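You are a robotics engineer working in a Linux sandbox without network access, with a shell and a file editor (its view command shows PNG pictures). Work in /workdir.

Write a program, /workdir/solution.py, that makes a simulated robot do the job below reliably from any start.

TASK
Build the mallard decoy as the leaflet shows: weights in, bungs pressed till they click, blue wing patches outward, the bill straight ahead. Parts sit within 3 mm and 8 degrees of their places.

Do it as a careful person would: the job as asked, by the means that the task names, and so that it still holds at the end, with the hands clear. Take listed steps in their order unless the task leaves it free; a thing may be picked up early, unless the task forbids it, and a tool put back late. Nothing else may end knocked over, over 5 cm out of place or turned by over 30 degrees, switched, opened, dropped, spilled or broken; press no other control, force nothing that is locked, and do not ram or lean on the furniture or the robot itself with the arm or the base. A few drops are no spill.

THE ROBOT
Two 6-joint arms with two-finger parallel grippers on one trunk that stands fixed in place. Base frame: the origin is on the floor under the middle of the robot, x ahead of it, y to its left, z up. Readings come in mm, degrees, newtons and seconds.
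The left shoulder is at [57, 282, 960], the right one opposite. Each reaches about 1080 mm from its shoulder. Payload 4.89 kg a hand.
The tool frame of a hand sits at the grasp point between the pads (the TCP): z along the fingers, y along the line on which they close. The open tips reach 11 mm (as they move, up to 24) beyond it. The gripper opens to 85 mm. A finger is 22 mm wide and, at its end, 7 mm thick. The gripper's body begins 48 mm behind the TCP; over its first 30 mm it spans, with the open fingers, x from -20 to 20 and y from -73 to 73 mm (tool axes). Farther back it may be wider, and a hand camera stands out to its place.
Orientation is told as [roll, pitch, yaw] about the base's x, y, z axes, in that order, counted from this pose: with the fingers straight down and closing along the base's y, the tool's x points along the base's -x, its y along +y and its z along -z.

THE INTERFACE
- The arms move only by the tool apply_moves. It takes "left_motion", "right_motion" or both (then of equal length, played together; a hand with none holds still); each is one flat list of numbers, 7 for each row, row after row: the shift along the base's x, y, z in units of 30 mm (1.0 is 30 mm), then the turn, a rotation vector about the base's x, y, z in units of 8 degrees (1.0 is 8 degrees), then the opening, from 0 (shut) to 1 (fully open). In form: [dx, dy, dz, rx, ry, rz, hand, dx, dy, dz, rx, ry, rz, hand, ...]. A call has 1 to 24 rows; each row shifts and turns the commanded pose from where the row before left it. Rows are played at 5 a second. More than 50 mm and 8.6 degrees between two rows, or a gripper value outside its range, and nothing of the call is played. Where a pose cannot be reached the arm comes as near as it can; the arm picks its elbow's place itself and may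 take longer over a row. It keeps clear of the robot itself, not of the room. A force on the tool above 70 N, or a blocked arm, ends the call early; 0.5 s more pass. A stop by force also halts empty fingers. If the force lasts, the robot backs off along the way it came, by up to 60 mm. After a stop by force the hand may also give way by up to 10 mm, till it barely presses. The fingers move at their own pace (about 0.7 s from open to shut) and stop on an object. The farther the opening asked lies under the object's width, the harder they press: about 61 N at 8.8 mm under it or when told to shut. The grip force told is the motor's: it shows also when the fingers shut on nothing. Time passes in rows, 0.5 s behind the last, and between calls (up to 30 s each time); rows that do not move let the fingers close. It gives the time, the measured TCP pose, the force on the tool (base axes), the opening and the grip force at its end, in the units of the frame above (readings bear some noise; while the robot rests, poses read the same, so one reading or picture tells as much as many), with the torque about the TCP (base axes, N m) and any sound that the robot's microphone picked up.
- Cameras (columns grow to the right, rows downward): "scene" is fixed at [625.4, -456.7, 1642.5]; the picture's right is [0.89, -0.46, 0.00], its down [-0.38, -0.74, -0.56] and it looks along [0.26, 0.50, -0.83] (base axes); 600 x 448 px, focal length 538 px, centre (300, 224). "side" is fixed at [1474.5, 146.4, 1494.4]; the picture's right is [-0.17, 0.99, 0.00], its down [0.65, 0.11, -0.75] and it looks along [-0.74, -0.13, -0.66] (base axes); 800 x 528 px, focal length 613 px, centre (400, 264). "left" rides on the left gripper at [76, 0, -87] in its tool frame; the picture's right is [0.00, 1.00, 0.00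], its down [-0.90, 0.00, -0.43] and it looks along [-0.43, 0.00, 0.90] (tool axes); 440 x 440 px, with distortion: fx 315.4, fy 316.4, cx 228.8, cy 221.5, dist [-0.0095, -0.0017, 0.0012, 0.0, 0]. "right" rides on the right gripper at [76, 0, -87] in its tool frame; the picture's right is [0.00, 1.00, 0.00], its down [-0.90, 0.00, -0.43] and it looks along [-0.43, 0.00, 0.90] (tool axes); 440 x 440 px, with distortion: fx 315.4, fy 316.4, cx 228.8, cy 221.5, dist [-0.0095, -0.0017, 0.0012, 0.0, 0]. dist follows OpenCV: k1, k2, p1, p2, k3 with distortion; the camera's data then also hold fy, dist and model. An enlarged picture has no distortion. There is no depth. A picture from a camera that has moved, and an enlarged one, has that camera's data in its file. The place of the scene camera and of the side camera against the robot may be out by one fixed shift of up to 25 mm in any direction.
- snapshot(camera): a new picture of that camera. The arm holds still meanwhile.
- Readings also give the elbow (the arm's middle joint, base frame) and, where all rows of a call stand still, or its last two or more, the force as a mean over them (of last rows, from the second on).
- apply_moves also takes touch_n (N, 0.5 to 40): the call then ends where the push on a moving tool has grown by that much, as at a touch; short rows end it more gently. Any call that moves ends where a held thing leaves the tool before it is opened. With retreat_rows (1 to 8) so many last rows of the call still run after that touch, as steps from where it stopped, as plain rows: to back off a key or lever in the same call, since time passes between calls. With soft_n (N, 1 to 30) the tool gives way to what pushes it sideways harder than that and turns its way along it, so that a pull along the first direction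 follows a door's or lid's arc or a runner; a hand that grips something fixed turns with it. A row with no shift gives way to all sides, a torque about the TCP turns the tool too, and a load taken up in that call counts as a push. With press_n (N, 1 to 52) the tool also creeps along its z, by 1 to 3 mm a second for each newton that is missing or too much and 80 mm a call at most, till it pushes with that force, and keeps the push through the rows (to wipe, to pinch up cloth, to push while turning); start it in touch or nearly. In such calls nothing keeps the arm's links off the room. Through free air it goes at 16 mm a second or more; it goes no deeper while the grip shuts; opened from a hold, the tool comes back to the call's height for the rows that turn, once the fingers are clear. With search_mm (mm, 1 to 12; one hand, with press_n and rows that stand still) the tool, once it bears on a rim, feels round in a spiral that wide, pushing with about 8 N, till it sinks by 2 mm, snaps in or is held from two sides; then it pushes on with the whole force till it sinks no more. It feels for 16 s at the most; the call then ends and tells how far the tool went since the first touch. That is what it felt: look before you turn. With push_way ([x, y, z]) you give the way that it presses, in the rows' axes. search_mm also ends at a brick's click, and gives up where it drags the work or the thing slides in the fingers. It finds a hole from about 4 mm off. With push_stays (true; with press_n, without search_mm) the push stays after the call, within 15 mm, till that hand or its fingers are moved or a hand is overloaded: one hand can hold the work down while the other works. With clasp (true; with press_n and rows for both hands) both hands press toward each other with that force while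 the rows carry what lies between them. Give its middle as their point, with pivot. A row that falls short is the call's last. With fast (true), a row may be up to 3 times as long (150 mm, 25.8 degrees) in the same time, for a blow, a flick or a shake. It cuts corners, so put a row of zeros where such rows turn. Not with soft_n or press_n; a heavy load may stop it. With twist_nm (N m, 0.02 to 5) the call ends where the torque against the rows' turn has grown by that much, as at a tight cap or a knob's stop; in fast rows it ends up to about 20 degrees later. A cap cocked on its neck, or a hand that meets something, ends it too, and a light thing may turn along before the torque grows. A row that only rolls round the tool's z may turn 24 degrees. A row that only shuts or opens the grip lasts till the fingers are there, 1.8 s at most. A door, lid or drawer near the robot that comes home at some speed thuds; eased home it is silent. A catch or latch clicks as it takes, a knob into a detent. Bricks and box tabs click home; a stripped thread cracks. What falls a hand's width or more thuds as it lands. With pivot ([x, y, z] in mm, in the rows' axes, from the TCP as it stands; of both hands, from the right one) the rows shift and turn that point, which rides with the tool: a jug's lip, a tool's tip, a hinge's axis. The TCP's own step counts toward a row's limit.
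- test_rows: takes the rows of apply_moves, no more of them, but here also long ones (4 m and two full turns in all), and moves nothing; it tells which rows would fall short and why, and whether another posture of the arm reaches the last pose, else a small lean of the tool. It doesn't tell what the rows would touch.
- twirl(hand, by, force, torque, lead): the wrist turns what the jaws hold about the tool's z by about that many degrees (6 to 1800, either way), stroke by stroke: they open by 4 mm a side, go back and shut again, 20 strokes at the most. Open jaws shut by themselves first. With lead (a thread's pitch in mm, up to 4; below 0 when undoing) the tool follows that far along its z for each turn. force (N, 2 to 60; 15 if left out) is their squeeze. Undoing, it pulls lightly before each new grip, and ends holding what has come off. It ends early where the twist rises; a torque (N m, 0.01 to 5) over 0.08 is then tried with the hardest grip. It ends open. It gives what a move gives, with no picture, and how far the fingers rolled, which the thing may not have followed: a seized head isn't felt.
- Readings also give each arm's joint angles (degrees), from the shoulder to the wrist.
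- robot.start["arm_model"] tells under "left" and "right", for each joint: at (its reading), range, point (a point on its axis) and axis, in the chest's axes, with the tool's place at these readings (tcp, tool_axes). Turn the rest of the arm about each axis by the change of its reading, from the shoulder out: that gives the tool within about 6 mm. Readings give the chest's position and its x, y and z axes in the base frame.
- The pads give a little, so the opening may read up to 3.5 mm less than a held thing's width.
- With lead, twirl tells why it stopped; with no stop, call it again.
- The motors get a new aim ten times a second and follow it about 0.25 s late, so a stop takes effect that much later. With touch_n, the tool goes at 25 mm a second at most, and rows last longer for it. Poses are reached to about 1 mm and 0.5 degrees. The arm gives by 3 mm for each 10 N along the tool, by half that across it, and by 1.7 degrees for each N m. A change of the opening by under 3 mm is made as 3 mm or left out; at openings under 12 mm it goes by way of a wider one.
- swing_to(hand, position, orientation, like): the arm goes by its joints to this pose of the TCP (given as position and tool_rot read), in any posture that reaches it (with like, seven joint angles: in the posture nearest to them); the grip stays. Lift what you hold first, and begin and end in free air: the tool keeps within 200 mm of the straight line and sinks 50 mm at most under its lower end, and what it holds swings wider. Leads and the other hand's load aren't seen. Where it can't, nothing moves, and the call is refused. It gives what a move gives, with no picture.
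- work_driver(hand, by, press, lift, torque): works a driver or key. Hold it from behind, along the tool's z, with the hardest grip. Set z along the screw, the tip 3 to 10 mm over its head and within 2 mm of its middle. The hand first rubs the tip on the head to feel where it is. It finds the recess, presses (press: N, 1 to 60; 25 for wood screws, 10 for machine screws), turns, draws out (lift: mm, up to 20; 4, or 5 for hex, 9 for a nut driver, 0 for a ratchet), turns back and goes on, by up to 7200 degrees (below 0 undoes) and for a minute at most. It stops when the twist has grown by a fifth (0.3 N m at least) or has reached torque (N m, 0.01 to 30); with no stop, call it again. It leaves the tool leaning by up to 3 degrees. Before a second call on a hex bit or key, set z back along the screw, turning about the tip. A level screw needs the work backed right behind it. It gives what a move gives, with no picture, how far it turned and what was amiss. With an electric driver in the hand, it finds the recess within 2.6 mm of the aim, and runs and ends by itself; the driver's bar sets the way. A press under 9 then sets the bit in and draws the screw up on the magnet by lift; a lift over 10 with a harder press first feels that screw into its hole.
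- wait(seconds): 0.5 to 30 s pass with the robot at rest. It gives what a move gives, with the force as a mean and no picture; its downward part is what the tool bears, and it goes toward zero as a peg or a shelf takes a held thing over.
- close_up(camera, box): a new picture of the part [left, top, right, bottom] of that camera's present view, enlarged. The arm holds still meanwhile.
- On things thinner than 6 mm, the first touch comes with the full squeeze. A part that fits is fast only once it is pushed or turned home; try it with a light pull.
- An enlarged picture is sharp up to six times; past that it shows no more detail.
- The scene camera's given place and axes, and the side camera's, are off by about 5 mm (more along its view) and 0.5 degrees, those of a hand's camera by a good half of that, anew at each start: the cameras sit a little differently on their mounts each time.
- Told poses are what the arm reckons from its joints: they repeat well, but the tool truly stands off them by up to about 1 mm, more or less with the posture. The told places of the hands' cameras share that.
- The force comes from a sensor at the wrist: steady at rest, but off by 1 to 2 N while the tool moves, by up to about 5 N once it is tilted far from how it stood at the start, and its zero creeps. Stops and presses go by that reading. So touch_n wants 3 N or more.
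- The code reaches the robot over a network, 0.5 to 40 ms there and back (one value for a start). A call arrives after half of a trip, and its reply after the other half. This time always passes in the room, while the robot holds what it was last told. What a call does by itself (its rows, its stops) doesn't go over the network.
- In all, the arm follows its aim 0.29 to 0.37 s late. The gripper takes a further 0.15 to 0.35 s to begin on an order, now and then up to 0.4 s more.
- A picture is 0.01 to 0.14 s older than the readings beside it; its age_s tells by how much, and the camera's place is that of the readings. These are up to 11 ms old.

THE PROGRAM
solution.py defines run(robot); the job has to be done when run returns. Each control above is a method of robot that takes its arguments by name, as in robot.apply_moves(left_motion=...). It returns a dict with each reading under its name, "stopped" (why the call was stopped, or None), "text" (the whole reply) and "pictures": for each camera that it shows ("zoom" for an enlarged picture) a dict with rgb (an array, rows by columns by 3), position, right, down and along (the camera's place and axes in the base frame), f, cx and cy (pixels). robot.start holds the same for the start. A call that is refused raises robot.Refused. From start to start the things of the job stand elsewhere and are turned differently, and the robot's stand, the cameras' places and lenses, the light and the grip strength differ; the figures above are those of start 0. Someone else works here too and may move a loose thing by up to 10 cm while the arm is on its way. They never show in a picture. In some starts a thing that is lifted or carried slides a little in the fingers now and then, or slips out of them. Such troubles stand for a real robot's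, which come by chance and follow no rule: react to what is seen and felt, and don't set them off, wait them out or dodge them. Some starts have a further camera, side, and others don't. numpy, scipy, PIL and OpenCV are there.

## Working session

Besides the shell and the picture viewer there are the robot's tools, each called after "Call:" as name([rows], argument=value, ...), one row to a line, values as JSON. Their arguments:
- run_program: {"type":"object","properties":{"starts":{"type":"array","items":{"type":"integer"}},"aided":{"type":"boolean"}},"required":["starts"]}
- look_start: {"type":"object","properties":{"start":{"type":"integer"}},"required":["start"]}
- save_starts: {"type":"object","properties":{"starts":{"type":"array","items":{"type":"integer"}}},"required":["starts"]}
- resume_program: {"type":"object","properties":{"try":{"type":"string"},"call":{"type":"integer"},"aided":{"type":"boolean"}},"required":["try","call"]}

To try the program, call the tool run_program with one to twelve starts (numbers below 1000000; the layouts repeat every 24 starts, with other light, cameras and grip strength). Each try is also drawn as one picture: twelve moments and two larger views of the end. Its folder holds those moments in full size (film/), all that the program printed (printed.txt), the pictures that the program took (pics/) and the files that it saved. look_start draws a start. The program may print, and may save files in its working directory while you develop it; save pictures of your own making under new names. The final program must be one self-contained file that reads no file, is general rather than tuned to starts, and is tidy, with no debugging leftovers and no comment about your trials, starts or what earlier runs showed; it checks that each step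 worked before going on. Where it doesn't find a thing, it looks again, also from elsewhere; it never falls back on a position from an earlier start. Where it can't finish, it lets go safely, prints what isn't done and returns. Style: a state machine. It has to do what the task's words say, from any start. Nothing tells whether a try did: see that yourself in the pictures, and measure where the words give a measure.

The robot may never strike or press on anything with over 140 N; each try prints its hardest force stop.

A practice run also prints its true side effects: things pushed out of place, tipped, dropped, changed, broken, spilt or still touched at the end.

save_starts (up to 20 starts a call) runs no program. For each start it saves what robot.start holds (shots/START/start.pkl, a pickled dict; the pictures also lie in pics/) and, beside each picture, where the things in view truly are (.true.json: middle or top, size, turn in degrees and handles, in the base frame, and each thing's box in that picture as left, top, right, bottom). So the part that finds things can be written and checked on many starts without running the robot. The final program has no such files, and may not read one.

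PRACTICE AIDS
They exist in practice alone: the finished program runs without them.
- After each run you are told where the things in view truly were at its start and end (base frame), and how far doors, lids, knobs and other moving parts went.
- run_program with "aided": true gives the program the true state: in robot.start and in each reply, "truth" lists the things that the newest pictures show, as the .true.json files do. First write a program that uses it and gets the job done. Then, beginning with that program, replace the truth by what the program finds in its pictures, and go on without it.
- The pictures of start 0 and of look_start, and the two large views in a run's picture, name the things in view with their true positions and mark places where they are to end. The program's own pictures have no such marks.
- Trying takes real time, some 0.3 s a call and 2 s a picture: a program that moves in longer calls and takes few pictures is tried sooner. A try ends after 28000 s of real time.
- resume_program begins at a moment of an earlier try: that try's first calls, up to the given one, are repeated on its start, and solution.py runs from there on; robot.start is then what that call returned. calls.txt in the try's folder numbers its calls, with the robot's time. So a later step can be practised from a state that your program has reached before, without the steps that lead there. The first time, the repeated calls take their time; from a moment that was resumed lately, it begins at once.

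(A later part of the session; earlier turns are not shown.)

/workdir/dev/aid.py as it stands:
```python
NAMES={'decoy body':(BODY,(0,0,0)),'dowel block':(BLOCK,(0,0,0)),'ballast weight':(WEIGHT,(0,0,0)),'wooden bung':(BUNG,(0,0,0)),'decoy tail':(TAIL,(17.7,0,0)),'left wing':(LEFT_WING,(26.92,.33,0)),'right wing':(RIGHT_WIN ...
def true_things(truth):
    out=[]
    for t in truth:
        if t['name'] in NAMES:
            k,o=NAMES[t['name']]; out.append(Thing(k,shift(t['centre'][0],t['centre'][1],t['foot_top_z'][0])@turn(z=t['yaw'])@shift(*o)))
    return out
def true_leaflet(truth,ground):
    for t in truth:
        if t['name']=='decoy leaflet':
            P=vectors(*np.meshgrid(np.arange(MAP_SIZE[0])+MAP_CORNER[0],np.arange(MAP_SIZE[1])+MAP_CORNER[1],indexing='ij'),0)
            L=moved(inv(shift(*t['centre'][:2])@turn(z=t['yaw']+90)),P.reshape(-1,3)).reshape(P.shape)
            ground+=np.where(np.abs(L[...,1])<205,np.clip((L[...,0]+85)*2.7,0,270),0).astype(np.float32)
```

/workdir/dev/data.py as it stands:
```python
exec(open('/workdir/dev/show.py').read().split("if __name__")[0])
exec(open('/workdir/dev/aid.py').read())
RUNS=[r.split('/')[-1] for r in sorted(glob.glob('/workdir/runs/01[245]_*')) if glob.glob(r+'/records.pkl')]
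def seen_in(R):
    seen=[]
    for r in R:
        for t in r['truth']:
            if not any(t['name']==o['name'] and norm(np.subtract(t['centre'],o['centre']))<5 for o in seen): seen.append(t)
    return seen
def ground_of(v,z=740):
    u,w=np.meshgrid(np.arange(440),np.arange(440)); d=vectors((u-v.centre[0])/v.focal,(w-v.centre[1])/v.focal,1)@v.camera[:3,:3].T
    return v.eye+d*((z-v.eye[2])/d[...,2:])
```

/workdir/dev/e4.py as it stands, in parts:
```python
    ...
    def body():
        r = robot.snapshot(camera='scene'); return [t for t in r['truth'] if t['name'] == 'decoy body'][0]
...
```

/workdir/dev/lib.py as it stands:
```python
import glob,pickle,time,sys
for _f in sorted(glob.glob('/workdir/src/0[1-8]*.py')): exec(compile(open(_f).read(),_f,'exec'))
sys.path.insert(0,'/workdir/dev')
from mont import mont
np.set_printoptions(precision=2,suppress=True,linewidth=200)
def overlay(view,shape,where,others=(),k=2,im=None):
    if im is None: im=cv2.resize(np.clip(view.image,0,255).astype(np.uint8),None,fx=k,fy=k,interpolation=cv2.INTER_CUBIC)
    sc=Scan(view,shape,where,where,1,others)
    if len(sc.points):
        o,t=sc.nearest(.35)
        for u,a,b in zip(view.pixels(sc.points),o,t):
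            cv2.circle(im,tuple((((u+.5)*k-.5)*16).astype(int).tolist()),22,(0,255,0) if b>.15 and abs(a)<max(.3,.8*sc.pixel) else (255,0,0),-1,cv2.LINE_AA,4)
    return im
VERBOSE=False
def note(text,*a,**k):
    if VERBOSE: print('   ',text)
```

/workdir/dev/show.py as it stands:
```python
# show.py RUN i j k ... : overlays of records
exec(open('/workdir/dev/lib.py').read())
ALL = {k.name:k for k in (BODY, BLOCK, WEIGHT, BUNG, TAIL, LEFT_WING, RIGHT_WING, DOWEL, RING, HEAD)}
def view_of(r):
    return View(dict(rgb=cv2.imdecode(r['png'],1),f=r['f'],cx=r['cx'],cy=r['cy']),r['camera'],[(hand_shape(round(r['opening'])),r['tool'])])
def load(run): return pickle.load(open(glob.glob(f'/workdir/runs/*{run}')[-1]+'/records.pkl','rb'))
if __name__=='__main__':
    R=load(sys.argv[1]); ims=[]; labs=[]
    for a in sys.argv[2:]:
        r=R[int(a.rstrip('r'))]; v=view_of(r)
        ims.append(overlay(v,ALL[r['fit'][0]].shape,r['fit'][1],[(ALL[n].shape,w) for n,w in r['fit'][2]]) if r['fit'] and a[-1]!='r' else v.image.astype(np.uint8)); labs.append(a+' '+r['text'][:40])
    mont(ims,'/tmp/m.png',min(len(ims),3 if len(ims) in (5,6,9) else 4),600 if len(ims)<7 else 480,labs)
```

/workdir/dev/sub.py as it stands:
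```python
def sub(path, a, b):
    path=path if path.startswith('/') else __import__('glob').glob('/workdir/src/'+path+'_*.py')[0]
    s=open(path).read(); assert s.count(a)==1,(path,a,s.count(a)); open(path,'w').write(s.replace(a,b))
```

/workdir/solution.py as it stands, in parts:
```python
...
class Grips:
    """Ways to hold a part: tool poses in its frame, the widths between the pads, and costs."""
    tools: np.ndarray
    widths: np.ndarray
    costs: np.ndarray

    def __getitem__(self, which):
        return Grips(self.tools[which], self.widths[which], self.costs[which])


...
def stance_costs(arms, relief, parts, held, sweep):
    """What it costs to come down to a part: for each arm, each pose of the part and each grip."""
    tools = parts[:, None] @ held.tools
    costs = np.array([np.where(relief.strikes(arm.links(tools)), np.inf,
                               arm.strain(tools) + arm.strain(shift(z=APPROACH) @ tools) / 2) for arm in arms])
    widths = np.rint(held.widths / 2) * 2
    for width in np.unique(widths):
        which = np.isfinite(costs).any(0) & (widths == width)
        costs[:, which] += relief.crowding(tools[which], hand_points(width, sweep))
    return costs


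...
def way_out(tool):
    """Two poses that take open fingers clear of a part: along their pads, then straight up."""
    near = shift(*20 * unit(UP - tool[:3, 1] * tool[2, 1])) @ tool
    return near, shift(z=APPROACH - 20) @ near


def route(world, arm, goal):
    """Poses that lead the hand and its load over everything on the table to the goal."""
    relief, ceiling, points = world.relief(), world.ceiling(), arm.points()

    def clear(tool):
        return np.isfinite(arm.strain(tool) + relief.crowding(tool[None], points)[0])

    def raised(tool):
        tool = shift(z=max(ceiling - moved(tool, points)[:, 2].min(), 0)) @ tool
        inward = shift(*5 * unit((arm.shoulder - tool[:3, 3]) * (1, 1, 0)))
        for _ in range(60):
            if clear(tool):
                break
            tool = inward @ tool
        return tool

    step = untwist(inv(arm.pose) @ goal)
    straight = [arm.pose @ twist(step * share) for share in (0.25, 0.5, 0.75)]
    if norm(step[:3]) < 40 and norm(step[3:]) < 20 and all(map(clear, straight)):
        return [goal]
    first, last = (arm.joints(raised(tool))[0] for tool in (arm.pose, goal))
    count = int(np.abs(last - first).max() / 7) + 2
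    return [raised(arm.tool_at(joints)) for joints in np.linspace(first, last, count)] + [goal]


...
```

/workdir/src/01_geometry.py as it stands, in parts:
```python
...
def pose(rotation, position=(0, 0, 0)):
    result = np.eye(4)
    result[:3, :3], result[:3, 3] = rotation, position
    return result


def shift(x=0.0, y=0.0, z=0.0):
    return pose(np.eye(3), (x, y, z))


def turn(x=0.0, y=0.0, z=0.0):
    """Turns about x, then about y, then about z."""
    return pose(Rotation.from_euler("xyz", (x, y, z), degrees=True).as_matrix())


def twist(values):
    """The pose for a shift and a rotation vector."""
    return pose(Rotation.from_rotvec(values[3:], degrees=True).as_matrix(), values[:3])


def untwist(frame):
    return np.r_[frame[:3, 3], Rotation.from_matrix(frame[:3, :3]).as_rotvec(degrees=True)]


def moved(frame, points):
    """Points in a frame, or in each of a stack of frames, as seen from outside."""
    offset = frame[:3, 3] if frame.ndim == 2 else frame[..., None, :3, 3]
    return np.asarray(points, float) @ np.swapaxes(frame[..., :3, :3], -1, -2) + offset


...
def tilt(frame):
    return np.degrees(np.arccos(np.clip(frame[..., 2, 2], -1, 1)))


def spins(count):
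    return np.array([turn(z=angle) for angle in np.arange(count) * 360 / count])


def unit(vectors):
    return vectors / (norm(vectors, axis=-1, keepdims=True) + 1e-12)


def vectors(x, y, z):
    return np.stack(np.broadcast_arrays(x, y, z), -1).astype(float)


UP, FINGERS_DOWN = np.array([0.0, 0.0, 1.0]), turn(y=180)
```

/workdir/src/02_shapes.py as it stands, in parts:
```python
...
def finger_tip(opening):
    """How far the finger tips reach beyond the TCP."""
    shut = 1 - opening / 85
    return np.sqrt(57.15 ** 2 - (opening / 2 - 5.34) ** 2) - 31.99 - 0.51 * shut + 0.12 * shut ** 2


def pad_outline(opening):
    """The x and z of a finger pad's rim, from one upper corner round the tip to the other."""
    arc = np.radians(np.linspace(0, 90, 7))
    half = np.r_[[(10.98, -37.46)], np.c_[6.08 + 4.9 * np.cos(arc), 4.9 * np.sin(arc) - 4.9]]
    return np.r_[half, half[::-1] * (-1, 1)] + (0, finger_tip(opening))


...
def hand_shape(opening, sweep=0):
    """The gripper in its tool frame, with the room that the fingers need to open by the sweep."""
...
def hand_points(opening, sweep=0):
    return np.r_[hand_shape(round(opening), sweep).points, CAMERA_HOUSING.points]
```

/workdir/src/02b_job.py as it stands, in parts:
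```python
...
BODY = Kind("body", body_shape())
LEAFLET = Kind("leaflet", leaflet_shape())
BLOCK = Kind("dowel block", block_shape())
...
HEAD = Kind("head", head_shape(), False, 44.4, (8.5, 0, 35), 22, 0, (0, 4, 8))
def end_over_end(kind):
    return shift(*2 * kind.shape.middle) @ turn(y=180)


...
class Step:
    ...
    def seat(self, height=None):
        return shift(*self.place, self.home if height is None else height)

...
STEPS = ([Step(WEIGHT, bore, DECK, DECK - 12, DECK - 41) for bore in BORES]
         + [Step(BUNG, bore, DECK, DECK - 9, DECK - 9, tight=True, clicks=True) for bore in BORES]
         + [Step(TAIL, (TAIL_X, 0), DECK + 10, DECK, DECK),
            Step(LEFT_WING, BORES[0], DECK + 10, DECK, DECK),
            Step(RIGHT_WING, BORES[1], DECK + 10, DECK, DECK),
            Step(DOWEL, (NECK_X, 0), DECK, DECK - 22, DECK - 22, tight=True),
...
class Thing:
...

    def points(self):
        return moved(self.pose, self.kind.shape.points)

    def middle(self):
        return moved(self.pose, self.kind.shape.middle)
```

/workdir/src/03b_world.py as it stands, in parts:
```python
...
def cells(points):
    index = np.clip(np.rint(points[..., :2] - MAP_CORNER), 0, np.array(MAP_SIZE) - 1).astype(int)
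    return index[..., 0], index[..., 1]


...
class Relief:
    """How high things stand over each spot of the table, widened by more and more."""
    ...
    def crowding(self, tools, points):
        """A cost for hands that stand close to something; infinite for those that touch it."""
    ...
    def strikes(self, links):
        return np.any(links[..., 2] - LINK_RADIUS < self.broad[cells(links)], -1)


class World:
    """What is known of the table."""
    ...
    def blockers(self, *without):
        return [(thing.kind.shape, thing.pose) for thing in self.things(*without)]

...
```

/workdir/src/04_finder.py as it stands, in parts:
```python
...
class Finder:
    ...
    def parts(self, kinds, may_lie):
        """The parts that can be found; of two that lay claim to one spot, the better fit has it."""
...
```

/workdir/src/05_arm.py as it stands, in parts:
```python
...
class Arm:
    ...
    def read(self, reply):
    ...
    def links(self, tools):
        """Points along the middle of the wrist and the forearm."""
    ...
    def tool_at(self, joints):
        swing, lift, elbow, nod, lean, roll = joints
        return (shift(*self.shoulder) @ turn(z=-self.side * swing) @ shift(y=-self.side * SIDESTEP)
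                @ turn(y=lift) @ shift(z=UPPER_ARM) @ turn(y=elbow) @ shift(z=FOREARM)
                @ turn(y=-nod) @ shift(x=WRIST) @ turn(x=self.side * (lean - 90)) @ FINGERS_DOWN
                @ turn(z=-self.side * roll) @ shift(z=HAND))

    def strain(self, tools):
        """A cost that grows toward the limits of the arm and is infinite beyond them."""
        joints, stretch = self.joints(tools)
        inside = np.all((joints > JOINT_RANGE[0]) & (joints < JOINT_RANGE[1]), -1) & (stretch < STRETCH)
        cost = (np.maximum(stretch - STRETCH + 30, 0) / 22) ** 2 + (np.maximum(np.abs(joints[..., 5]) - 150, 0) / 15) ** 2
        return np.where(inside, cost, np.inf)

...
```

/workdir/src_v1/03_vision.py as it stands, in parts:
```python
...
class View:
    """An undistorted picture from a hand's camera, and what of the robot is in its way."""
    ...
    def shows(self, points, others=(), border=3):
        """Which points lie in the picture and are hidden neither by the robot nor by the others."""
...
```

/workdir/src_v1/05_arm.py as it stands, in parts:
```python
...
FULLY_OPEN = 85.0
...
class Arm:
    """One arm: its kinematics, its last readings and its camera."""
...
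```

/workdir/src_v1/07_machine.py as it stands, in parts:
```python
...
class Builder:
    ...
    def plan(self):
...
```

```bash
cd /workdir && cat > src/06_planner.py <<'E'


# ---------------------------------------------------------------------------------- grips

PICK_SWEEP, RELEASE_SWEEP = 10, 6    # the fingers open so much wider than the part


@dataclass
class Grips:
    """Ways to hold a part: tool poses in its frame, the widths between the pads, and costs."""
    tools: np.ndarray
    widths: np.ndarray
    costs: np.ndarray

    def __getitem__(self, which):
        return Grips(self.tools[which], self.widths[which], self.costs[which])

    @staticmethod
    def joined(several):
        return Grips(*(np.concatenate(each) for each in zip(*(vars(grips).values() for grips in several))))


def bite(shape, tips, costs, thinning=1):
    """Shuts the pads on a shape with their tips at these poses; returns the grips that hold."""
    points, normals = np.float32(shape.points[::thinning]), np.float32(shape.normals[::thinning])
    back = np.float32(inv(tips))
    x, y, z = (back[:, axis, :3] @ points.T + back[:, axis, 3:] for axis in range(3))
    x = np.abs(x)
    in_reach = (x < 13) & (z < 1.5)
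    on_pad = (np.hypot(np.maximum(x - 6, 0), np.maximum(z + 5, 0)) < 3.8) & (z > -30)
    spoilt = np.any((z < -58) & (x < 25) | (z < -90), 1)
    contacts, faces, areas = [], [], []
    for side in (1, -1):
        outmost = np.where(on_pad, side * y, -999).max(1, keepdims=True)
        touching = np.float32(on_pad & (side * y > outmost - 0.3))
        spoilt |= np.any(in_reach & (side * y > outmost + 2), 1)
        contacts.append(touching @ points / np.maximum(touching.sum(1, keepdims=True), 1))
        faces.append(side * unit(touching @ normals))
        areas.append(touching.sum(1) * shape.spacing ** 2 * thinning)
    line, closing = contacts[0] - contacts[1], tips[:, :3, 1]
    square = np.min([np.sum(unit(line) * face, -1) for face in faces + [closing]], 0)
    slants = np.degrees(np.arccos(np.clip(square, -1, 1)))
    widths = np.clip(np.sum(line * closing, -1), 0, FULLY_OPEN)
    middles = np.sum(((contacts[0] + contacts[1]) / 2 - tips[:, :3, 3]) * closing, -1)
    tools = tips.copy()
    tools[:, :3, 3] += closing * middles[:, None] - tips[:, :3, 2] * finger_tip(widths)[:, None]
    costs = costs + (np.maximum(slants - 8, 0) / 5) ** 2 + 15 / (np.min(areas, 0) + 1)
    return Grips(tools, widths, costs)[~spoilt & (slants < 22) & (widths > 8) & (widths < FULLY_OPEN - PICK_SWEEP)]


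@lru_cache(maxsize=None)
def grips(kind):
    """The usual ways to hold an upright part."""
    swivels = [0] if kind.is_round else [back + aside for back in (0, 180) for aside in (-24, -12, 0, 12, 24)]
    rolls = (-5, 0, 5) if kind.is_round else (-30, -22, -15, -10, -5, 0, 5, 10, 15, 22, 30)
    x, z = pad_outline(kind.width).T
    pads = np.concatenate([vectors(x, side * (kind.width / 2 + 6.7), z) for side in (1, -1)])
    found = []
    for swivel, roll in product(swivels, rolls):
        tips, costs = [], []
        for pitch, higher in product(range(-45, 46, 5), kind.shallower):
            tool = (shift(*kind.pinch) @ turn(x=roll, z=swivel + kind.skew) @ turn(y=pitch) @ FINGERS_DOWN
                    @ shift(x=np.clip(pitch / 8, -4, 4)))
            lowest = moved(tool, pads)[:, 2].min()
            tips.append(tool @ shift(z=(kind.floor + higher - lowest) / tool[2, 2] + finger_tip(kind.width)))
            costs.append((roll / (2.5 if kind.is_round else 5)) ** 2 + higher / 2
                         + (min(swivel % 180, -swivel % 180) / 6) ** 2)
        found.append(bite(kind.shape, np.array(tips), 1.5 * np.array(costs)))
    return Grips.joined(found)


def odd_grips(kind, lying):
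    """Ways to take hold, from above, of any bit of a part that lies in this pose."""
    if kind.is_round:
        closings = [(spin, 0) for spin in spins(24)[:12]] + [(turn(x=90), 1)]
    else:
        leans = [(turn(), 0)] + [(turn(**{axis: angle}), 2) for axis in "xz" for angle in (-12, 12)]
        closings = [(axis @ lean, cost) for axis in (turn(), turn(z=90), turn(x=90)) for lean, cost in leans]
    points, found = kind.shape.points, []
    for (closing, cost), angle in product(closings, range(0, 360, 15)):
        frame = closing @ turn(y=angle)
        rise = (lying @ frame)[2]
        if rise[2] < -0.65 and abs(rise[1]) < 0.55:
            x, _, z = (points @ frame[:3, :3]).T
            places = vectors(*np.meshgrid(np.arange(x.min(), x.max() + 2, 4), 0,
                                          np.arange(z.min() + 7, min(z.max() + 6, z.min() + 55), 3))).reshape(-1, 3)
            tips = np.tile(frame, (len(places), 1, 1))
            tips[:, :3, 3] = moved(frame, places)
            off_middle = norm((places - points.mean(0) @ frame[:3, :3] - (0, 0, 7))[:, ::2], axis=1)
            found.append(bite(kind.shape, tips, 2 + cost + (off_middle / 20) ** 2, 1 + len(points) // 1500))
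    found = Grips.joined(found)
    return Grips.joined([found, Grips(found.tools @ turn(z=180), found.widths, found.costs)])


def likenesses(kind):
    """The turns about the upright axis that leave a kind of part as it was."""
    return spins(24 if kind.is_round else 1)


@lru_cache(maxsize=None)
def all_upright_grips(kind):
    """The grips with which a part can be stood upright on the table."""
    usual = grips(kind)
    found = Grips.joined([Grips(spin @ usual.tools, usual.widths, usual.costs) for spin in likenesses(kind)]
                         + [odd_grips(kind, np.eye(4))])
    lowest = by_width(found.widths, lambda which, width: moved(found.tools[which], hand_corners(width))[..., 2].min(1))
    return found[lowest > 1.5]


def by_width(widths, measure):
    """Takes a measure for one group of nearly equal widths after the other."""
    result, groups = np.zeros(widths.shape), np.rint(widths / 2) * 2
    for width in np.unique(groups):
        result[groups == width] = measure(groups == width, width)
    return result


def hand_corners(opening):
    return np.concatenate([solid.reshape(-1, 3) for solid in hand_shape(opening, PICK_SWEEP).solids[:4]])


def hands_gap(seconds, first_width, second_width):
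    """The least gap between the fingers of two hands, the second posed in the frame of the first."""
    def boxes(width, sweep):
        corners = [solid.reshape(-1, 3) for solid in hand_shape(width, sweep).solids[:6]]
        return [((each.min(0) + each.max(0)) / 2, np.ptp(each, axis=0) / 2) for each in corners]

    turned = seconds[:, :3, :3]
    own, other = np.broadcast_to(np.eye(3), turned.shape), turned.swapaxes(1, 2)
    axes = np.concatenate([own, other, unit(np.cross(own[:, None], other[:, :, None])).reshape(-1, 9, 3)], 1)
    first = [(axes @ middle, np.abs(axes) @ half) for middle, half in boxes(first_width, RELEASE_SWEEP)]
    second = [(axes @ turned @ middle + np.sum(axes * seconds[:, None, :3, 3], -1), np.abs(axes @ turned) @ half)
              for middle, half in boxes(second_width, PICK_SWEEP)]
    return np.min([(np.abs(a - b) - reach_a - reach_b).max(1) for (a, reach_a), (b, reach_b) in product(first, second)], 0)


# ---------------------------------------------------------------------------------- planning

APPROACH, STAND_OFF = 50.0, 100.0    # the last stretch is straight: down to a part, and toward the other hand
REGRIP_COST, HANDOVER_COST = 7.0, 18.0
SQUARE_ON = pose([[0, -1, 0], [-1, 0, 0], [0, 0, -1]])    # a camera that looks straight down


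def slope(tools):
    """How far the fingers lean from pointing straight down."""
    return 180 - tilt(tools)


def reach_costs(arm, relief, tools, onward):
    """What it costs an arm to hold the tool in these poses and in those that follow on them."""
    return np.where(relief.strikes(arm.links(tools)), np.inf, arm.strain(tools) + arm.strain(onward) / 2)


def stance_costs(arms, relief, parts, held, sweep, care=1):
    """What it costs to come down to a part: for each arm, each pose of the part and each grip."""
    tools = parts[:, None] @ held.tools
    costs = np.array([reach_costs(arm, relief, tools, shift(z=APPROACH) @ tools) for arm in arms])
    fit = np.isfinite(costs).any(0)
    costs[:, fit] += by_width(np.broadcast_to(held.widths, fit.shape)[fit],
                              lambda which, width: relief.crowding(tools[fit][which], hand_points(width, sweep)))
    return costs + care * (slope(tools) / 23) ** 2


@dataclass
class Hold:
    """An arm with its grip on a part."""
    arm: Arm
    grip: np.ndarray
    width: float


class Errand(Enum):
    SEAT = auto()
    SET_DOWN = auto()
    HAND_OVER = auto()


@dataclass
class Plan:
    """An arm takes a part that lies at the start, and brings it to the goal."""
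    cost: float
    errand: Errand = None
    hold: Hold = None
    start: np.ndarray = None
    goal: np.ndarray = None
    taker: Hold = None


class Planner:
    """Weighs the ways to bring a part, on the table or in a hand, nearer to its seat."""

    def __init__(self, world, arms, step, part, held=None, shunned=()):
        self.world, self.arms, self.step, self.part, self.kind = world, arms, step, part, part.kind
        self.relief = world.relief(part)
        self.slack = shift(z=1.5 if held else 0)
        self.seats = self.slack @ world.body.pose @ step.seat(step.let_go) @ likenesses(part.kind)
        self.starts = part.pose[None]
        if held:
            self.choice = Grips(held.grip[None], np.array([held.width]), np.zeros(1))
            self.taking = np.array([[[0.0 if arm is held.arm else np.inf]] for arm in arms])
        else:
            self.weigh_grips(grips(part.kind), likenesses(part.kind), shunned)
            if tilt(part.pose) > 10 or self.taking.min() > 25:
                self.weigh_grips(self.odd_choice(), np.eye(4)[None], shunned)

    def odd_choice(self):
        """Grips on the part as it lies; one that has like ends may be stood on either."""
        found = odd_grips(self.kind, self.part.pose)
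        return found[np.argsort(found.costs + (slope(self.part.pose @ found.tools) / 23) ** 2)[:4000]]

    def weigh_grips(self, choice, spun, shunned):
        """Keeps the grips that an arm can take, the cheapest first, and what taking them costs."""
        self.starts = self.part.pose @ spun
        taking = stance_costs(self.arms, self.relief, self.starts, choice, PICK_SWEEP) + choice.costs
        own, tools = Relief(self.world.table - 99, [self.part]), self.starts[:, None] @ choice.tools

        def scrapes(which, width):
            hand = hand_points(width + PICK_SWEEP)
            return own.crowding(tools[0, which], hand[hand[:, 2] < finger_tip(width) - 14])

        taking[..., np.isinf(by_width(choice.widths, scrapes))] = np.inf
        for tool in shunned:
            probe = 25 * np.eye(3) * (0, 1, 1)
            taking += 15 * (norm(moved(tools, probe) - moved(tool, probe), axis=-1).max(-1) < 10)
        order = np.argsort(taking.min((0, 1)))[:max(np.isfinite(taking).any((0, 1)).sum(), 1)]
        self.taking, self.choice = taking[..., order], choice[order]
        if self.kind.is_reversible and tilt(self.part.pose) > 45:
            flip, choice = end_over_end(self.kind), self.choice
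            self.starts = np.r_[self.starts[:1], self.starts[:1] @ flip]
            self.choice = Grips(np.stack([choice.tools, flip @ choice.tools], 1).reshape(-1, 4, 4),
                                np.repeat(choice.widths, 2), np.repeat(choice.costs, 2))
            taking = np.full((len(self.arms), 2, len(self.choice.costs)), np.inf)
            taking[:, 0, ::2] = taking[:, 1, 1::2] = self.taking[:, 0]
            self.taking = taking

    def hold(self, arm, grip):
        """The part's pose at the start, and the hold, for an arm and a grip given by their numbers."""
        hold = Hold(self.arms[arm], self.choice.tools[grip], self.choice.widths[grip])
        return hold, self.starts[self.taking[arm, :, grip].argmin()]

    def cheapest(self, errand, goals, which, giving):
        if not giving.size:
            return Plan(np.inf)
        total = self.taking.min(1)[:, None, which] + giving
        arm, goal, grip = np.unravel_index(total.argmin(), total.shape)
        return Plan(total.min(), errand, *self.hold(arm, which[grip]), goals[goal])

    def upright(self, count):
        """The numbers of the cheapest grips that could stand the part upright."""
        lean = slope(self.choice.tools)
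        order = np.argsort(self.taking.min((0, 1)) + (lean / 23) ** 2)
        return order[lean[order] < 58][:count]

    def seating(self, choice):
        return stance_costs(self.arms, self.relief, self.seats, choice, RELEASE_SWEEP, 4 if self.step.tight else 1)

    def free_spots(self, rotation):
        """Poses in this rotation, spun in twelve ways, on the clearest spots that both arms reach."""
        table, shape = self.world.table, self.kind.shape
        clear = cv2.distanceTransform((self.relief.tight < table + 1).astype(np.uint8), cv2.DIST_L2, 3)
        grid = vectors(*np.meshgrid(np.arange(690, 931, 20), np.arange(-300, 301, 20)), table).reshape(-1, 3)
        room = clear[cells(grid)] - shape.radius
        liking = np.minimum(room, 50) - np.abs(grid[:, 1]) / 12 - np.abs(grid[:, 0] - 740) / 12
        spots = []
        for index in np.argsort(-liking):
            if room[index] > 12 and len(spots) < 5 and all(norm(grid[index] - spot) > 70 for spot in spots):
                spots.append(grid[index])
        resting = pose(rotation, -np.r_[(rotation @ shape.middle)[:2], np.min(shape.points @ rotation[2])])
        return np.array([shift(*spot) @ spin @ resting for spot in spots for spin in spins(12)]).reshape(-1, 4, 4)

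    def to_seat(self):
        which = self.upright(2000 // len(self.seats))
        return self.cheapest(Errand.SEAT, self.seats, which, self.seating(self.choice[which]))

    def to_regrip(self):
        """Stands the part upright where an arm can take it anew."""
        spots, usual, which = self.free_spots(np.eye(3)), grips(self.kind), self.upright(40)
        seating = self.seating(usual).min(1) + usual.costs
        good = np.unique(np.argsort(seating)[:, :12])
        again = stance_costs(self.arms, self.relief, spots, usual[good], PICK_SWEEP) + seating[:, None, good]
        giving = stance_costs(self.arms, self.relief, self.slack @ spots, self.choice[which], PICK_SWEEP)
        return self.cheapest(Errand.SET_DOWN, spots, which, giving + again.min((0, 2))[:, None] + REGRIP_COST)

    def aside(self):
        """Lays the part, turned about the vertical only, where there is room."""
        spots, which = self.free_spots(self.part.pose[:3, :3]), np.arange(len(self.choice.costs))[:40]
        which = which[self.taking[:, :, which].min(0).argmin(0) == 0] if len(self.starts) == 2 else which
        giving = stance_costs(self.arms, self.relief, self.slack @ spots, self.choice[which], PICK_SWEEP)
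        return self.cheapest(Errand.SET_DOWN, spots, which, giving)

    def to_other_hand(self):
        """Turns the part in the air so that the other hand can take it by a grip that stands it upright."""
        takers = all_upright_grips(self.kind)
        after = takers.costs + (slope(takers.tools) / 16) ** 2
        costs = self.taking.min((0, 1))[:1500, None] + after
        between = np.degrees(np.arccos(np.clip(self.choice.tools[:1500, :3, 2] @ takers.tools[:, :3, 2].T, -1, 1)))
        costs += np.where(between > 110, ((between - 135) / 25) ** 2, np.inf)
        order = np.argsort(costs, axis=None)[:min(np.isfinite(costs).sum(), 400000)]
        best = Plan(np.inf)
        for first in range(0, len(order), 20000):
            giving, taking = np.unravel_index(order[first:first + 20000], costs.shape)
            seconds = inv(self.choice.tools[giving]) @ takers.tools[taking]
            gaps = by_width(self.choice.widths[giving], lambda some, width: by_width(
                takers.widths[taking[some]], lambda few, other: hands_gap(seconds[some][few], width, other)))
            totals = costs[giving, taking] + np.where(gaps > 2, 20 / np.maximum(gaps, 2), np.inf)
            for pair in np.argsort(totals)[:min(np.isfinite(totals).sum(), 25)]:
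                for arm in np.flatnonzero(np.isfinite(self.taking[:, :, giving[pair]]).any(1)):
                    hold, start = self.hold(arm, giving[pair])
                    taker = Hold(self.arms[1 - arm], takers.tools[taking[pair]], takers.widths[taking[pair]])
                    cost, goal = self.meeting(hold, taker)
                    cost += totals[pair] + HANDOVER_COST + np.diff(np.sort(self.taking[:, :, giving[pair]].min(1))[:1].tolist() + [self.taking[arm, :, giving[pair]].min()])[0]
                    best = min(best, Plan(cost, Errand.HAND_OVER, hold, start, goal, taker), key=lambda plan: plan.cost)
            if np.isfinite(best.cost):
                break
        return best

    def meeting(self, giver, taker):
        """The cost and the pose of the part for passing it from hand to hand."""
        first, second = giver.grip[:3, 2], taker.grip[:3, 2]
        across = unit(second - first) * giver.arm.side
        up = unit(np.cross(np.cross(across, 0.01 * giver.grip[:3, 0] - first - second), across))
        between = pose(np.c_[np.cross(across, up), across, up], (giver.grip[:3, 3] + taker.grip[:3, 3]) / 2)
        goals = shift(z=self.world.ceiling()) @ meeting_frames() @ inv(between)
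        costs = 0
        for hold in (giver, taker):
            tools = goals @ hold.grip
            costs = (costs + reach_costs(hold.arm, self.relief, tools, tools @ shift(z=-STAND_OFF))
                     + (slope(tools) / 70) ** 2 + (np.maximum(35 - hold.arm.joints(tools)[0][:, 4], 0) / 10) ** 2)
        return costs.min(), goals[costs.argmin()]

    def best(self):
        """The cheapest plan; where none gets the part upright, one that brings it to a better spot."""
        best, least = Plan(np.inf), self.taking.min()
        for extra, way in ((0, self.to_seat), (REGRIP_COST, self.to_regrip), (HANDOVER_COST + 10, self.to_other_hand)):
            if best.cost > least + extra:
                best = min(best, way(), key=lambda plan: plan.cost)
        if np.isinf(best.cost) and np.isfinite(least):
            best = self.aside()
            best.cost += 200
        return best


@lru_cache(maxsize=None)
def meeting_frames():
    return np.array([shift(x, 0, 125) @ turn(x=roll, z=yaw) @ turn(y=dip)
                     for x, yaw, roll, dip in product((720, 800), (-25, 0, 25), (-15, 0, 15), range(-120, 61, 20))])


def plan_press(world, arms, step, part):
    """The hold, on a part in its seat, for pressing on it with shut finger tips; or None."""
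    top, pitches = part.kind.shape.points[:, 2].max(), np.arange(-45, 46, 5)
    tools = np.array([shift(z=top + 4.9) @ turn(y=pitch) @ FINGERS_DOWN
                      @ shift(x=6.08 * np.sign(pitch), z=4.9 - finger_tip(0)) for pitch in pitches])
    seats = world.body.pose @ step.seat(step.let_go) @ spins(24)
    costs = stance_costs(arms, world.relief(part), seats, Grips(tools, 0 * pitches, 0 * pitches), 0, 4)
    arm, spin, tool = np.unravel_index(costs.argmin(), costs.shape)
    return Hold(arms[arm], spins(24)[spin] @ tools[tool], 0) if np.isfinite(costs.min()) else None


def vantages(world, arm, thing, distance, count):
    """A cost, and tool poses from which an arm's camera sees a thing from different sides."""
    target, sides = thing.middle(), [turn(y=lean, z=side) @ turn(z=-side) for lean in (15, 28, 40) for side in range(0, 360, 30)]
    cameras = shift(*target) @ np.array(sides)[:, None] @ spins(12) @ shift(z=distance) @ SQUARE_ON @ turn(x=-8)
    tools, relief = cameras @ inv(arm.mount), world.relief()
    costs = reach_costs(arm, relief, tools, tools) + (slope(tools) / 35) ** 2
    fit = np.isfinite(costs)
    costs[fit] += relief.crowding(shift(z=-25) @ tools[fit], arm.points(FULLY_OPEN))
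    for index, camera in enumerate(cameras[:, 0]):
        costs[index] += 15 * (1 - View(arm.lens, camera).shows(thing.points()[::25], world.blockers(thing)).mean())
    chosen, total, joints = [], 0, arm.joints(tools)[0]
    last = arm.joints(arm.pose)[0]
    for _ in range(count):
        costs_now = costs + np.abs(joints - last).max(-1) / 60
        side, spin = np.unravel_index(costs_now.argmin(), costs.shape)
        chosen, total, last = chosen + [tools[side, spin]], total + costs_now.min(), joints[side, spin]
        costs = costs + 30 * np.exp((cameras[..., :3, 2] @ cameras[side, spin, :3, 2] - 1) * 8)
    return total, chosen


def way_out(tool):
    """Two poses that take open fingers clear of a part: along their pads, then straight up."""
    near = shift(*20 * unit(UP - tool[:3, 1] * tool[2, 1])) @ tool
    return near, shift(z=APPROACH - 20) @ near


def route(world, arm, goal):
    """Poses that lead the hand and its load over everything on the table to the goal."""
    relief, ceiling, points = world.relief(), world.ceiling(), arm.points()

    def clear(tool):
        return np.isfinite(reach_costs(arm, relief, tool, tool) + relief.crowding(tool[None], points)[0])

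    def raised(tool):
        tool = shift(z=max(ceiling - moved(tool, points)[:, 2].min(), 0)) @ tool
        inward = 5 * unit((arm.shoulder * (1, 0.5, 1) - tool[:3, 3]) * (1, 1, 0))
        tries = (shift(*inward * count) @ tool for count in range(60))
        return next(filter(clear, tries), tool)

    step = untwist(inv(arm.pose) @ goal)
    straight = [arm.pose @ twist(step * share) for share in (0.25, 0.5, 0.75)]
    if norm(step[:3]) < 40 and norm(step[3:]) < 20 and all(map(clear, straight)):
        return [goal]
    first, last = (arm.joints(raised(tool))[0] for tool in (arm.pose, goal))
    count = int(np.abs(last - first).max() / 7) + 2
    return [raised(arm.tool_at(joints)) for joints in np.linspace(first, last, count)] + [goal]
E
python3 - <<'E'
exec(open('/workdir/dev/sub.py').read())
sub('05','''    def points(self):
        """The hand and its load, in the tool frame."""
        hand = hand_points(max(self.opening, self.order))
        return np.r_[hand, self.load.points()] if self.load else hand''','''    def points(self, opening=0):
        """The hand and its load, or the empty hand opened at least so far, in the tool frame."""
        if self.load:
            return np.r_[hand_points(self.opening), self.load.points()]
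        return hand_points(max(self.opening, self.order, opening))''')
E
cat > /tmp/t6.py <<'E'
exec(open('/workdir/dev/data.py').read())
class Rb: start=pickle.load(open('/workdir/shots/0/start.pkl','rb'))
Rb.start.setdefault('stopped',None); Rb.start.setdefault('text','')
arms=[Arm(Rb,'left'),Arm(Rb,'right')]
def world_of(run):
    R=load(run); S=[r for r in R if r['text'].startswith('survey')][:6]
    seen=seen_in(S); T=true_things(seen); t=[t for t in seen if 'leaf' in t['name']][0]
    w=World(); w.levels=[740]; w.body=[t for t in T if t.kind is BODY][0]
    w.fixtures=[Thing(LEAFLET,shift(*t['centre'][:2],740)@turn(z=t['yaw']+90))]+[t for t in T if t.kind is BLOCK]
    w.loose=[t for t in T if t.kind not in (BODY,BLOCK)]; return w
if __name__=='__main__' and len(sys.argv)>1:
  for run in RUNS[int(sys.argv[1])::2]:
    w=world_of(run); out=[run]; t0=time.time()
    for step in STEPS:
        ps=[(Planner(w,arms,step,p).best(),p) for p in w.loose if p.kind is step.kind]
        pl,p=min(ps,key=lambda a:a[0].cost)
        out.append(f"{step.kind.name[:2]} {pl.hold.arm.name[0] if pl.hold else '-'}{'' if pl.errand is Errand.SEAT else '*'+str(pl.errand)[7:10]} {pl.cost:.0f}/{slope(pl.hold.grip) if pl.hold else 0:.0f}")
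        w.loose.remove(p); w.seated[step]=step.seat()
    print(' | '.join(out),f'{time.time()-t0:.0f}s',flush=True)
E
export OMP_NUM_THREADS=1; (python3 /tmp/t6.py 0 > /tmp/a0.txt 2>&1 &  python3 /tmp/t6.py 1 > /tmp/a1.txt 2>&1; wait); cat /tmp/a0.txt /tmp/a1.txt
```

```text
012_start14 | we l 0/0 | we l 3/25 | bu l 0/0 | bu l 8/25 | ta l 1/15 | le r 1/15 | ri r 3/7 | do r 0/0 | ri l 0/0 | he r 1/15 11s
012_start5 | we l 1/10 | we l 1/15 | bu l 2/10 | bu l 2/10 | ta l 1/10 | le r 1/15 | ri r 2/7 | do r 0/0 | ri r 0/5 | he r 0/0 8s
014_start0 | we l 0/0 | we l 0/0 | bu l 0/0 | bu l 3/15 | ta l 1/0 | le l 0/0 | ri r*SET 10/0 | do l 0/0 | ri l 0/0 | he r*SET 27/36 11s
014_start2 | we l 0/5 | we l 0/0 | bu l 1/5 | bu l 0/0 | ta l 0/0 | le r*SET 8/0 | ri r 8/11 | do l 1/5 | ri l 2/20 | he r*SET 14/35 11s
015_start30 | we l 0/0 | we l 1/10 | bu l 0/0 | bu l 2/10 | ta l 4/25 | le l 2/20 | ri r*SET 13/0 | do l 0/5 | ri l 0/0 | he r*SET 8/5 11s
015_start32 | we l 0/0 | we l 1/15 | bu l 0/0 | bu l 5/20 | ta l 1/5 | le r 1/15 | ri l 4/10 | do l 0/0 | ri l 0/0 | he r*SET 8/10 9s
015_start35 | we l 0/0 | we l 0/5 | bu l 0/0 | bu l 1/5 | ta l 0/0 | le l 1/15 | ri r 3/10 | do l 2/15 | ri l 1/15 | he r 7/35 8s
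015_start37 | we l 3/20 | we l 1/10 | bu l 5/20 | bu l 2/10 | ta l 8/10 | le r 10/40 | ri r 5/21 | do r 2/15 | ri l 2/20 | he r 2/20 10s
015_start40 | we r 1/10 | we r 1/10 | bu r 2/10 | bu r 0/0 | ta l*SET 13/15 | le r 3/16 | ri r 2/7 | do r 0/0 | ri r 2/20 | he r 1/0 9s
015_start42 | we r 1/10 | we r 1/10 | bu r 2/10 | bu l 3/15 | ta l*SET 13/0 | le r 1/15 | ri r 3/7 | do r 0/0 | ri l 3/25 | he r 2/10 10s
012_start4 | we r 1/15 | we r 2/20 | bu r 3/15 | bu l 6/20 | ta l 4/30 | le r 9/11 | ri r 3/7 | do r 1/10 | ri r 1/10 | he r 4/16 14s
012_start9 | we r 0/0 | we l 2/15 | bu r 0/0 | bu l 3/15 | ta r 2/20 | le r 0/0 | ri r 3/5 | do l 1/5 | ri l 0/5 | he r 1/15 9s
014_start1 | we r 1/10 | we r 1/15 | bu r 2/10 | bu r 0/0 | ta l*SET 11/10 | le r 2/20 | ri r 2/7 | do r 0/0 | ri r 0/0 | he r 0/0 9s
014_start3 | we r 1/10 | we r 0/0 | bu r 2/10 | bu l 1/5 | ta l 0/0 | le r 3/7 | ri r 3/7 | do r 0/0 | ri l 2/20 | he l 17/45 7s
015_start31 | we l 1/5 | we l 0/0 | bu l 1/5 | bu l 0/0 | ta l 19/30 | le l 1/5 | ri r 4/11 | do l 1/5 | ri l 1/10 | he r 3/25 8s
015_start34 | we l 1/10 | we l 2/20 | bu l 2/10 | bu l 5/20 | ta l*SET 10/0 | le r 3/20 | ri r 13/40 | do l 1/10 | ri l 1/10 | he l 3/11 11s
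015_start36 | we l 1/15 | we l 0/0 | bu l 2/10 | bu l 0/0 | ta l 3/11 | le r 6/35 | ri r 5/25 | do l 1/5 | ri l 1/5 | he r*SET 9/15 10s
015_start39 | we l 0/5 | we l 7/40 | bu l 1/5 | bu l 3/10 | ta l 9/30 | le r*SET 7/0 | ri l 6/25 | do l 0/0 | ri l 0/0 | he r*SET 7/0 11s
015_start41 | we r 1/15 | we l 1/10 | bu r 3/10 | bu r 1/5 | ta l 0/0 | le l 7/40 | ri r 3/0 | do r 1/5 | ri l 4/30 | he r 10/35 9s
015_start43 | we r 1/15 | we l 0/5 | bu r 2/10 | bu r 1/0 | ta l 0/0 | le l 3/25 | ri r 3/7 | do r 0/0 | ri r 18/30 | he -* inf/0 9s
```

```bash
cd /workdir && export OMP_NUM_THREADS=1 && python3 dev/show.py 015_start43 2 4 5 && cat > /tmp/t7.py <<'E'
import sys; sys.argv=sys.argv[:1]
exec(open('/tmp/t6.py').read())
w=world_of('015_start43'); p=[p for p in w.loose if p.kind is HEAD][0]
print(untwist(p.pose),untwist(w.fixtures[0].pose),untwist(w.body.pose), moved(inv(w.fixtures[0].pose),p.points())[:,0].max())
w.loose=[p]; w.seated={s:s.seat() for s in STEPS[:-1]}
g=grips(HEAD); tools=p.pose@g.tools; rel=w.relief(p)
for a in arms:
    s=a.strain(tools); s2=a.strain(shift(z=50)@tools); st=rel.strikes(a.links(tools)); ok=np.isfinite(s+s2)
    c=rel.crowding(tools[ok],hand_points(44,10)); print(a.name,len(tools),np.isfinite(s).sum(),ok.sum(),(ok&~st).sum(),np.isfinite(c).sum(), (np.isfinite(c)&~st[ok]).sum())
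P=Planner(w,arms,STEPS[-1],p); print(P.taking.min(),P.taking.shape)
E
python3 /tmp/t7.py
```

```text
[1050.26 -234.19  740.      0.      0.    110.  ] [1206.   64.  740.    0.    0.   -1.] [874.   9. 740.   0.   0. -90.] -129.97555782976656
left 2558 0 0 0 0 0
right 2558 124 114 114 114 114
inf (2, 1, 1)
```

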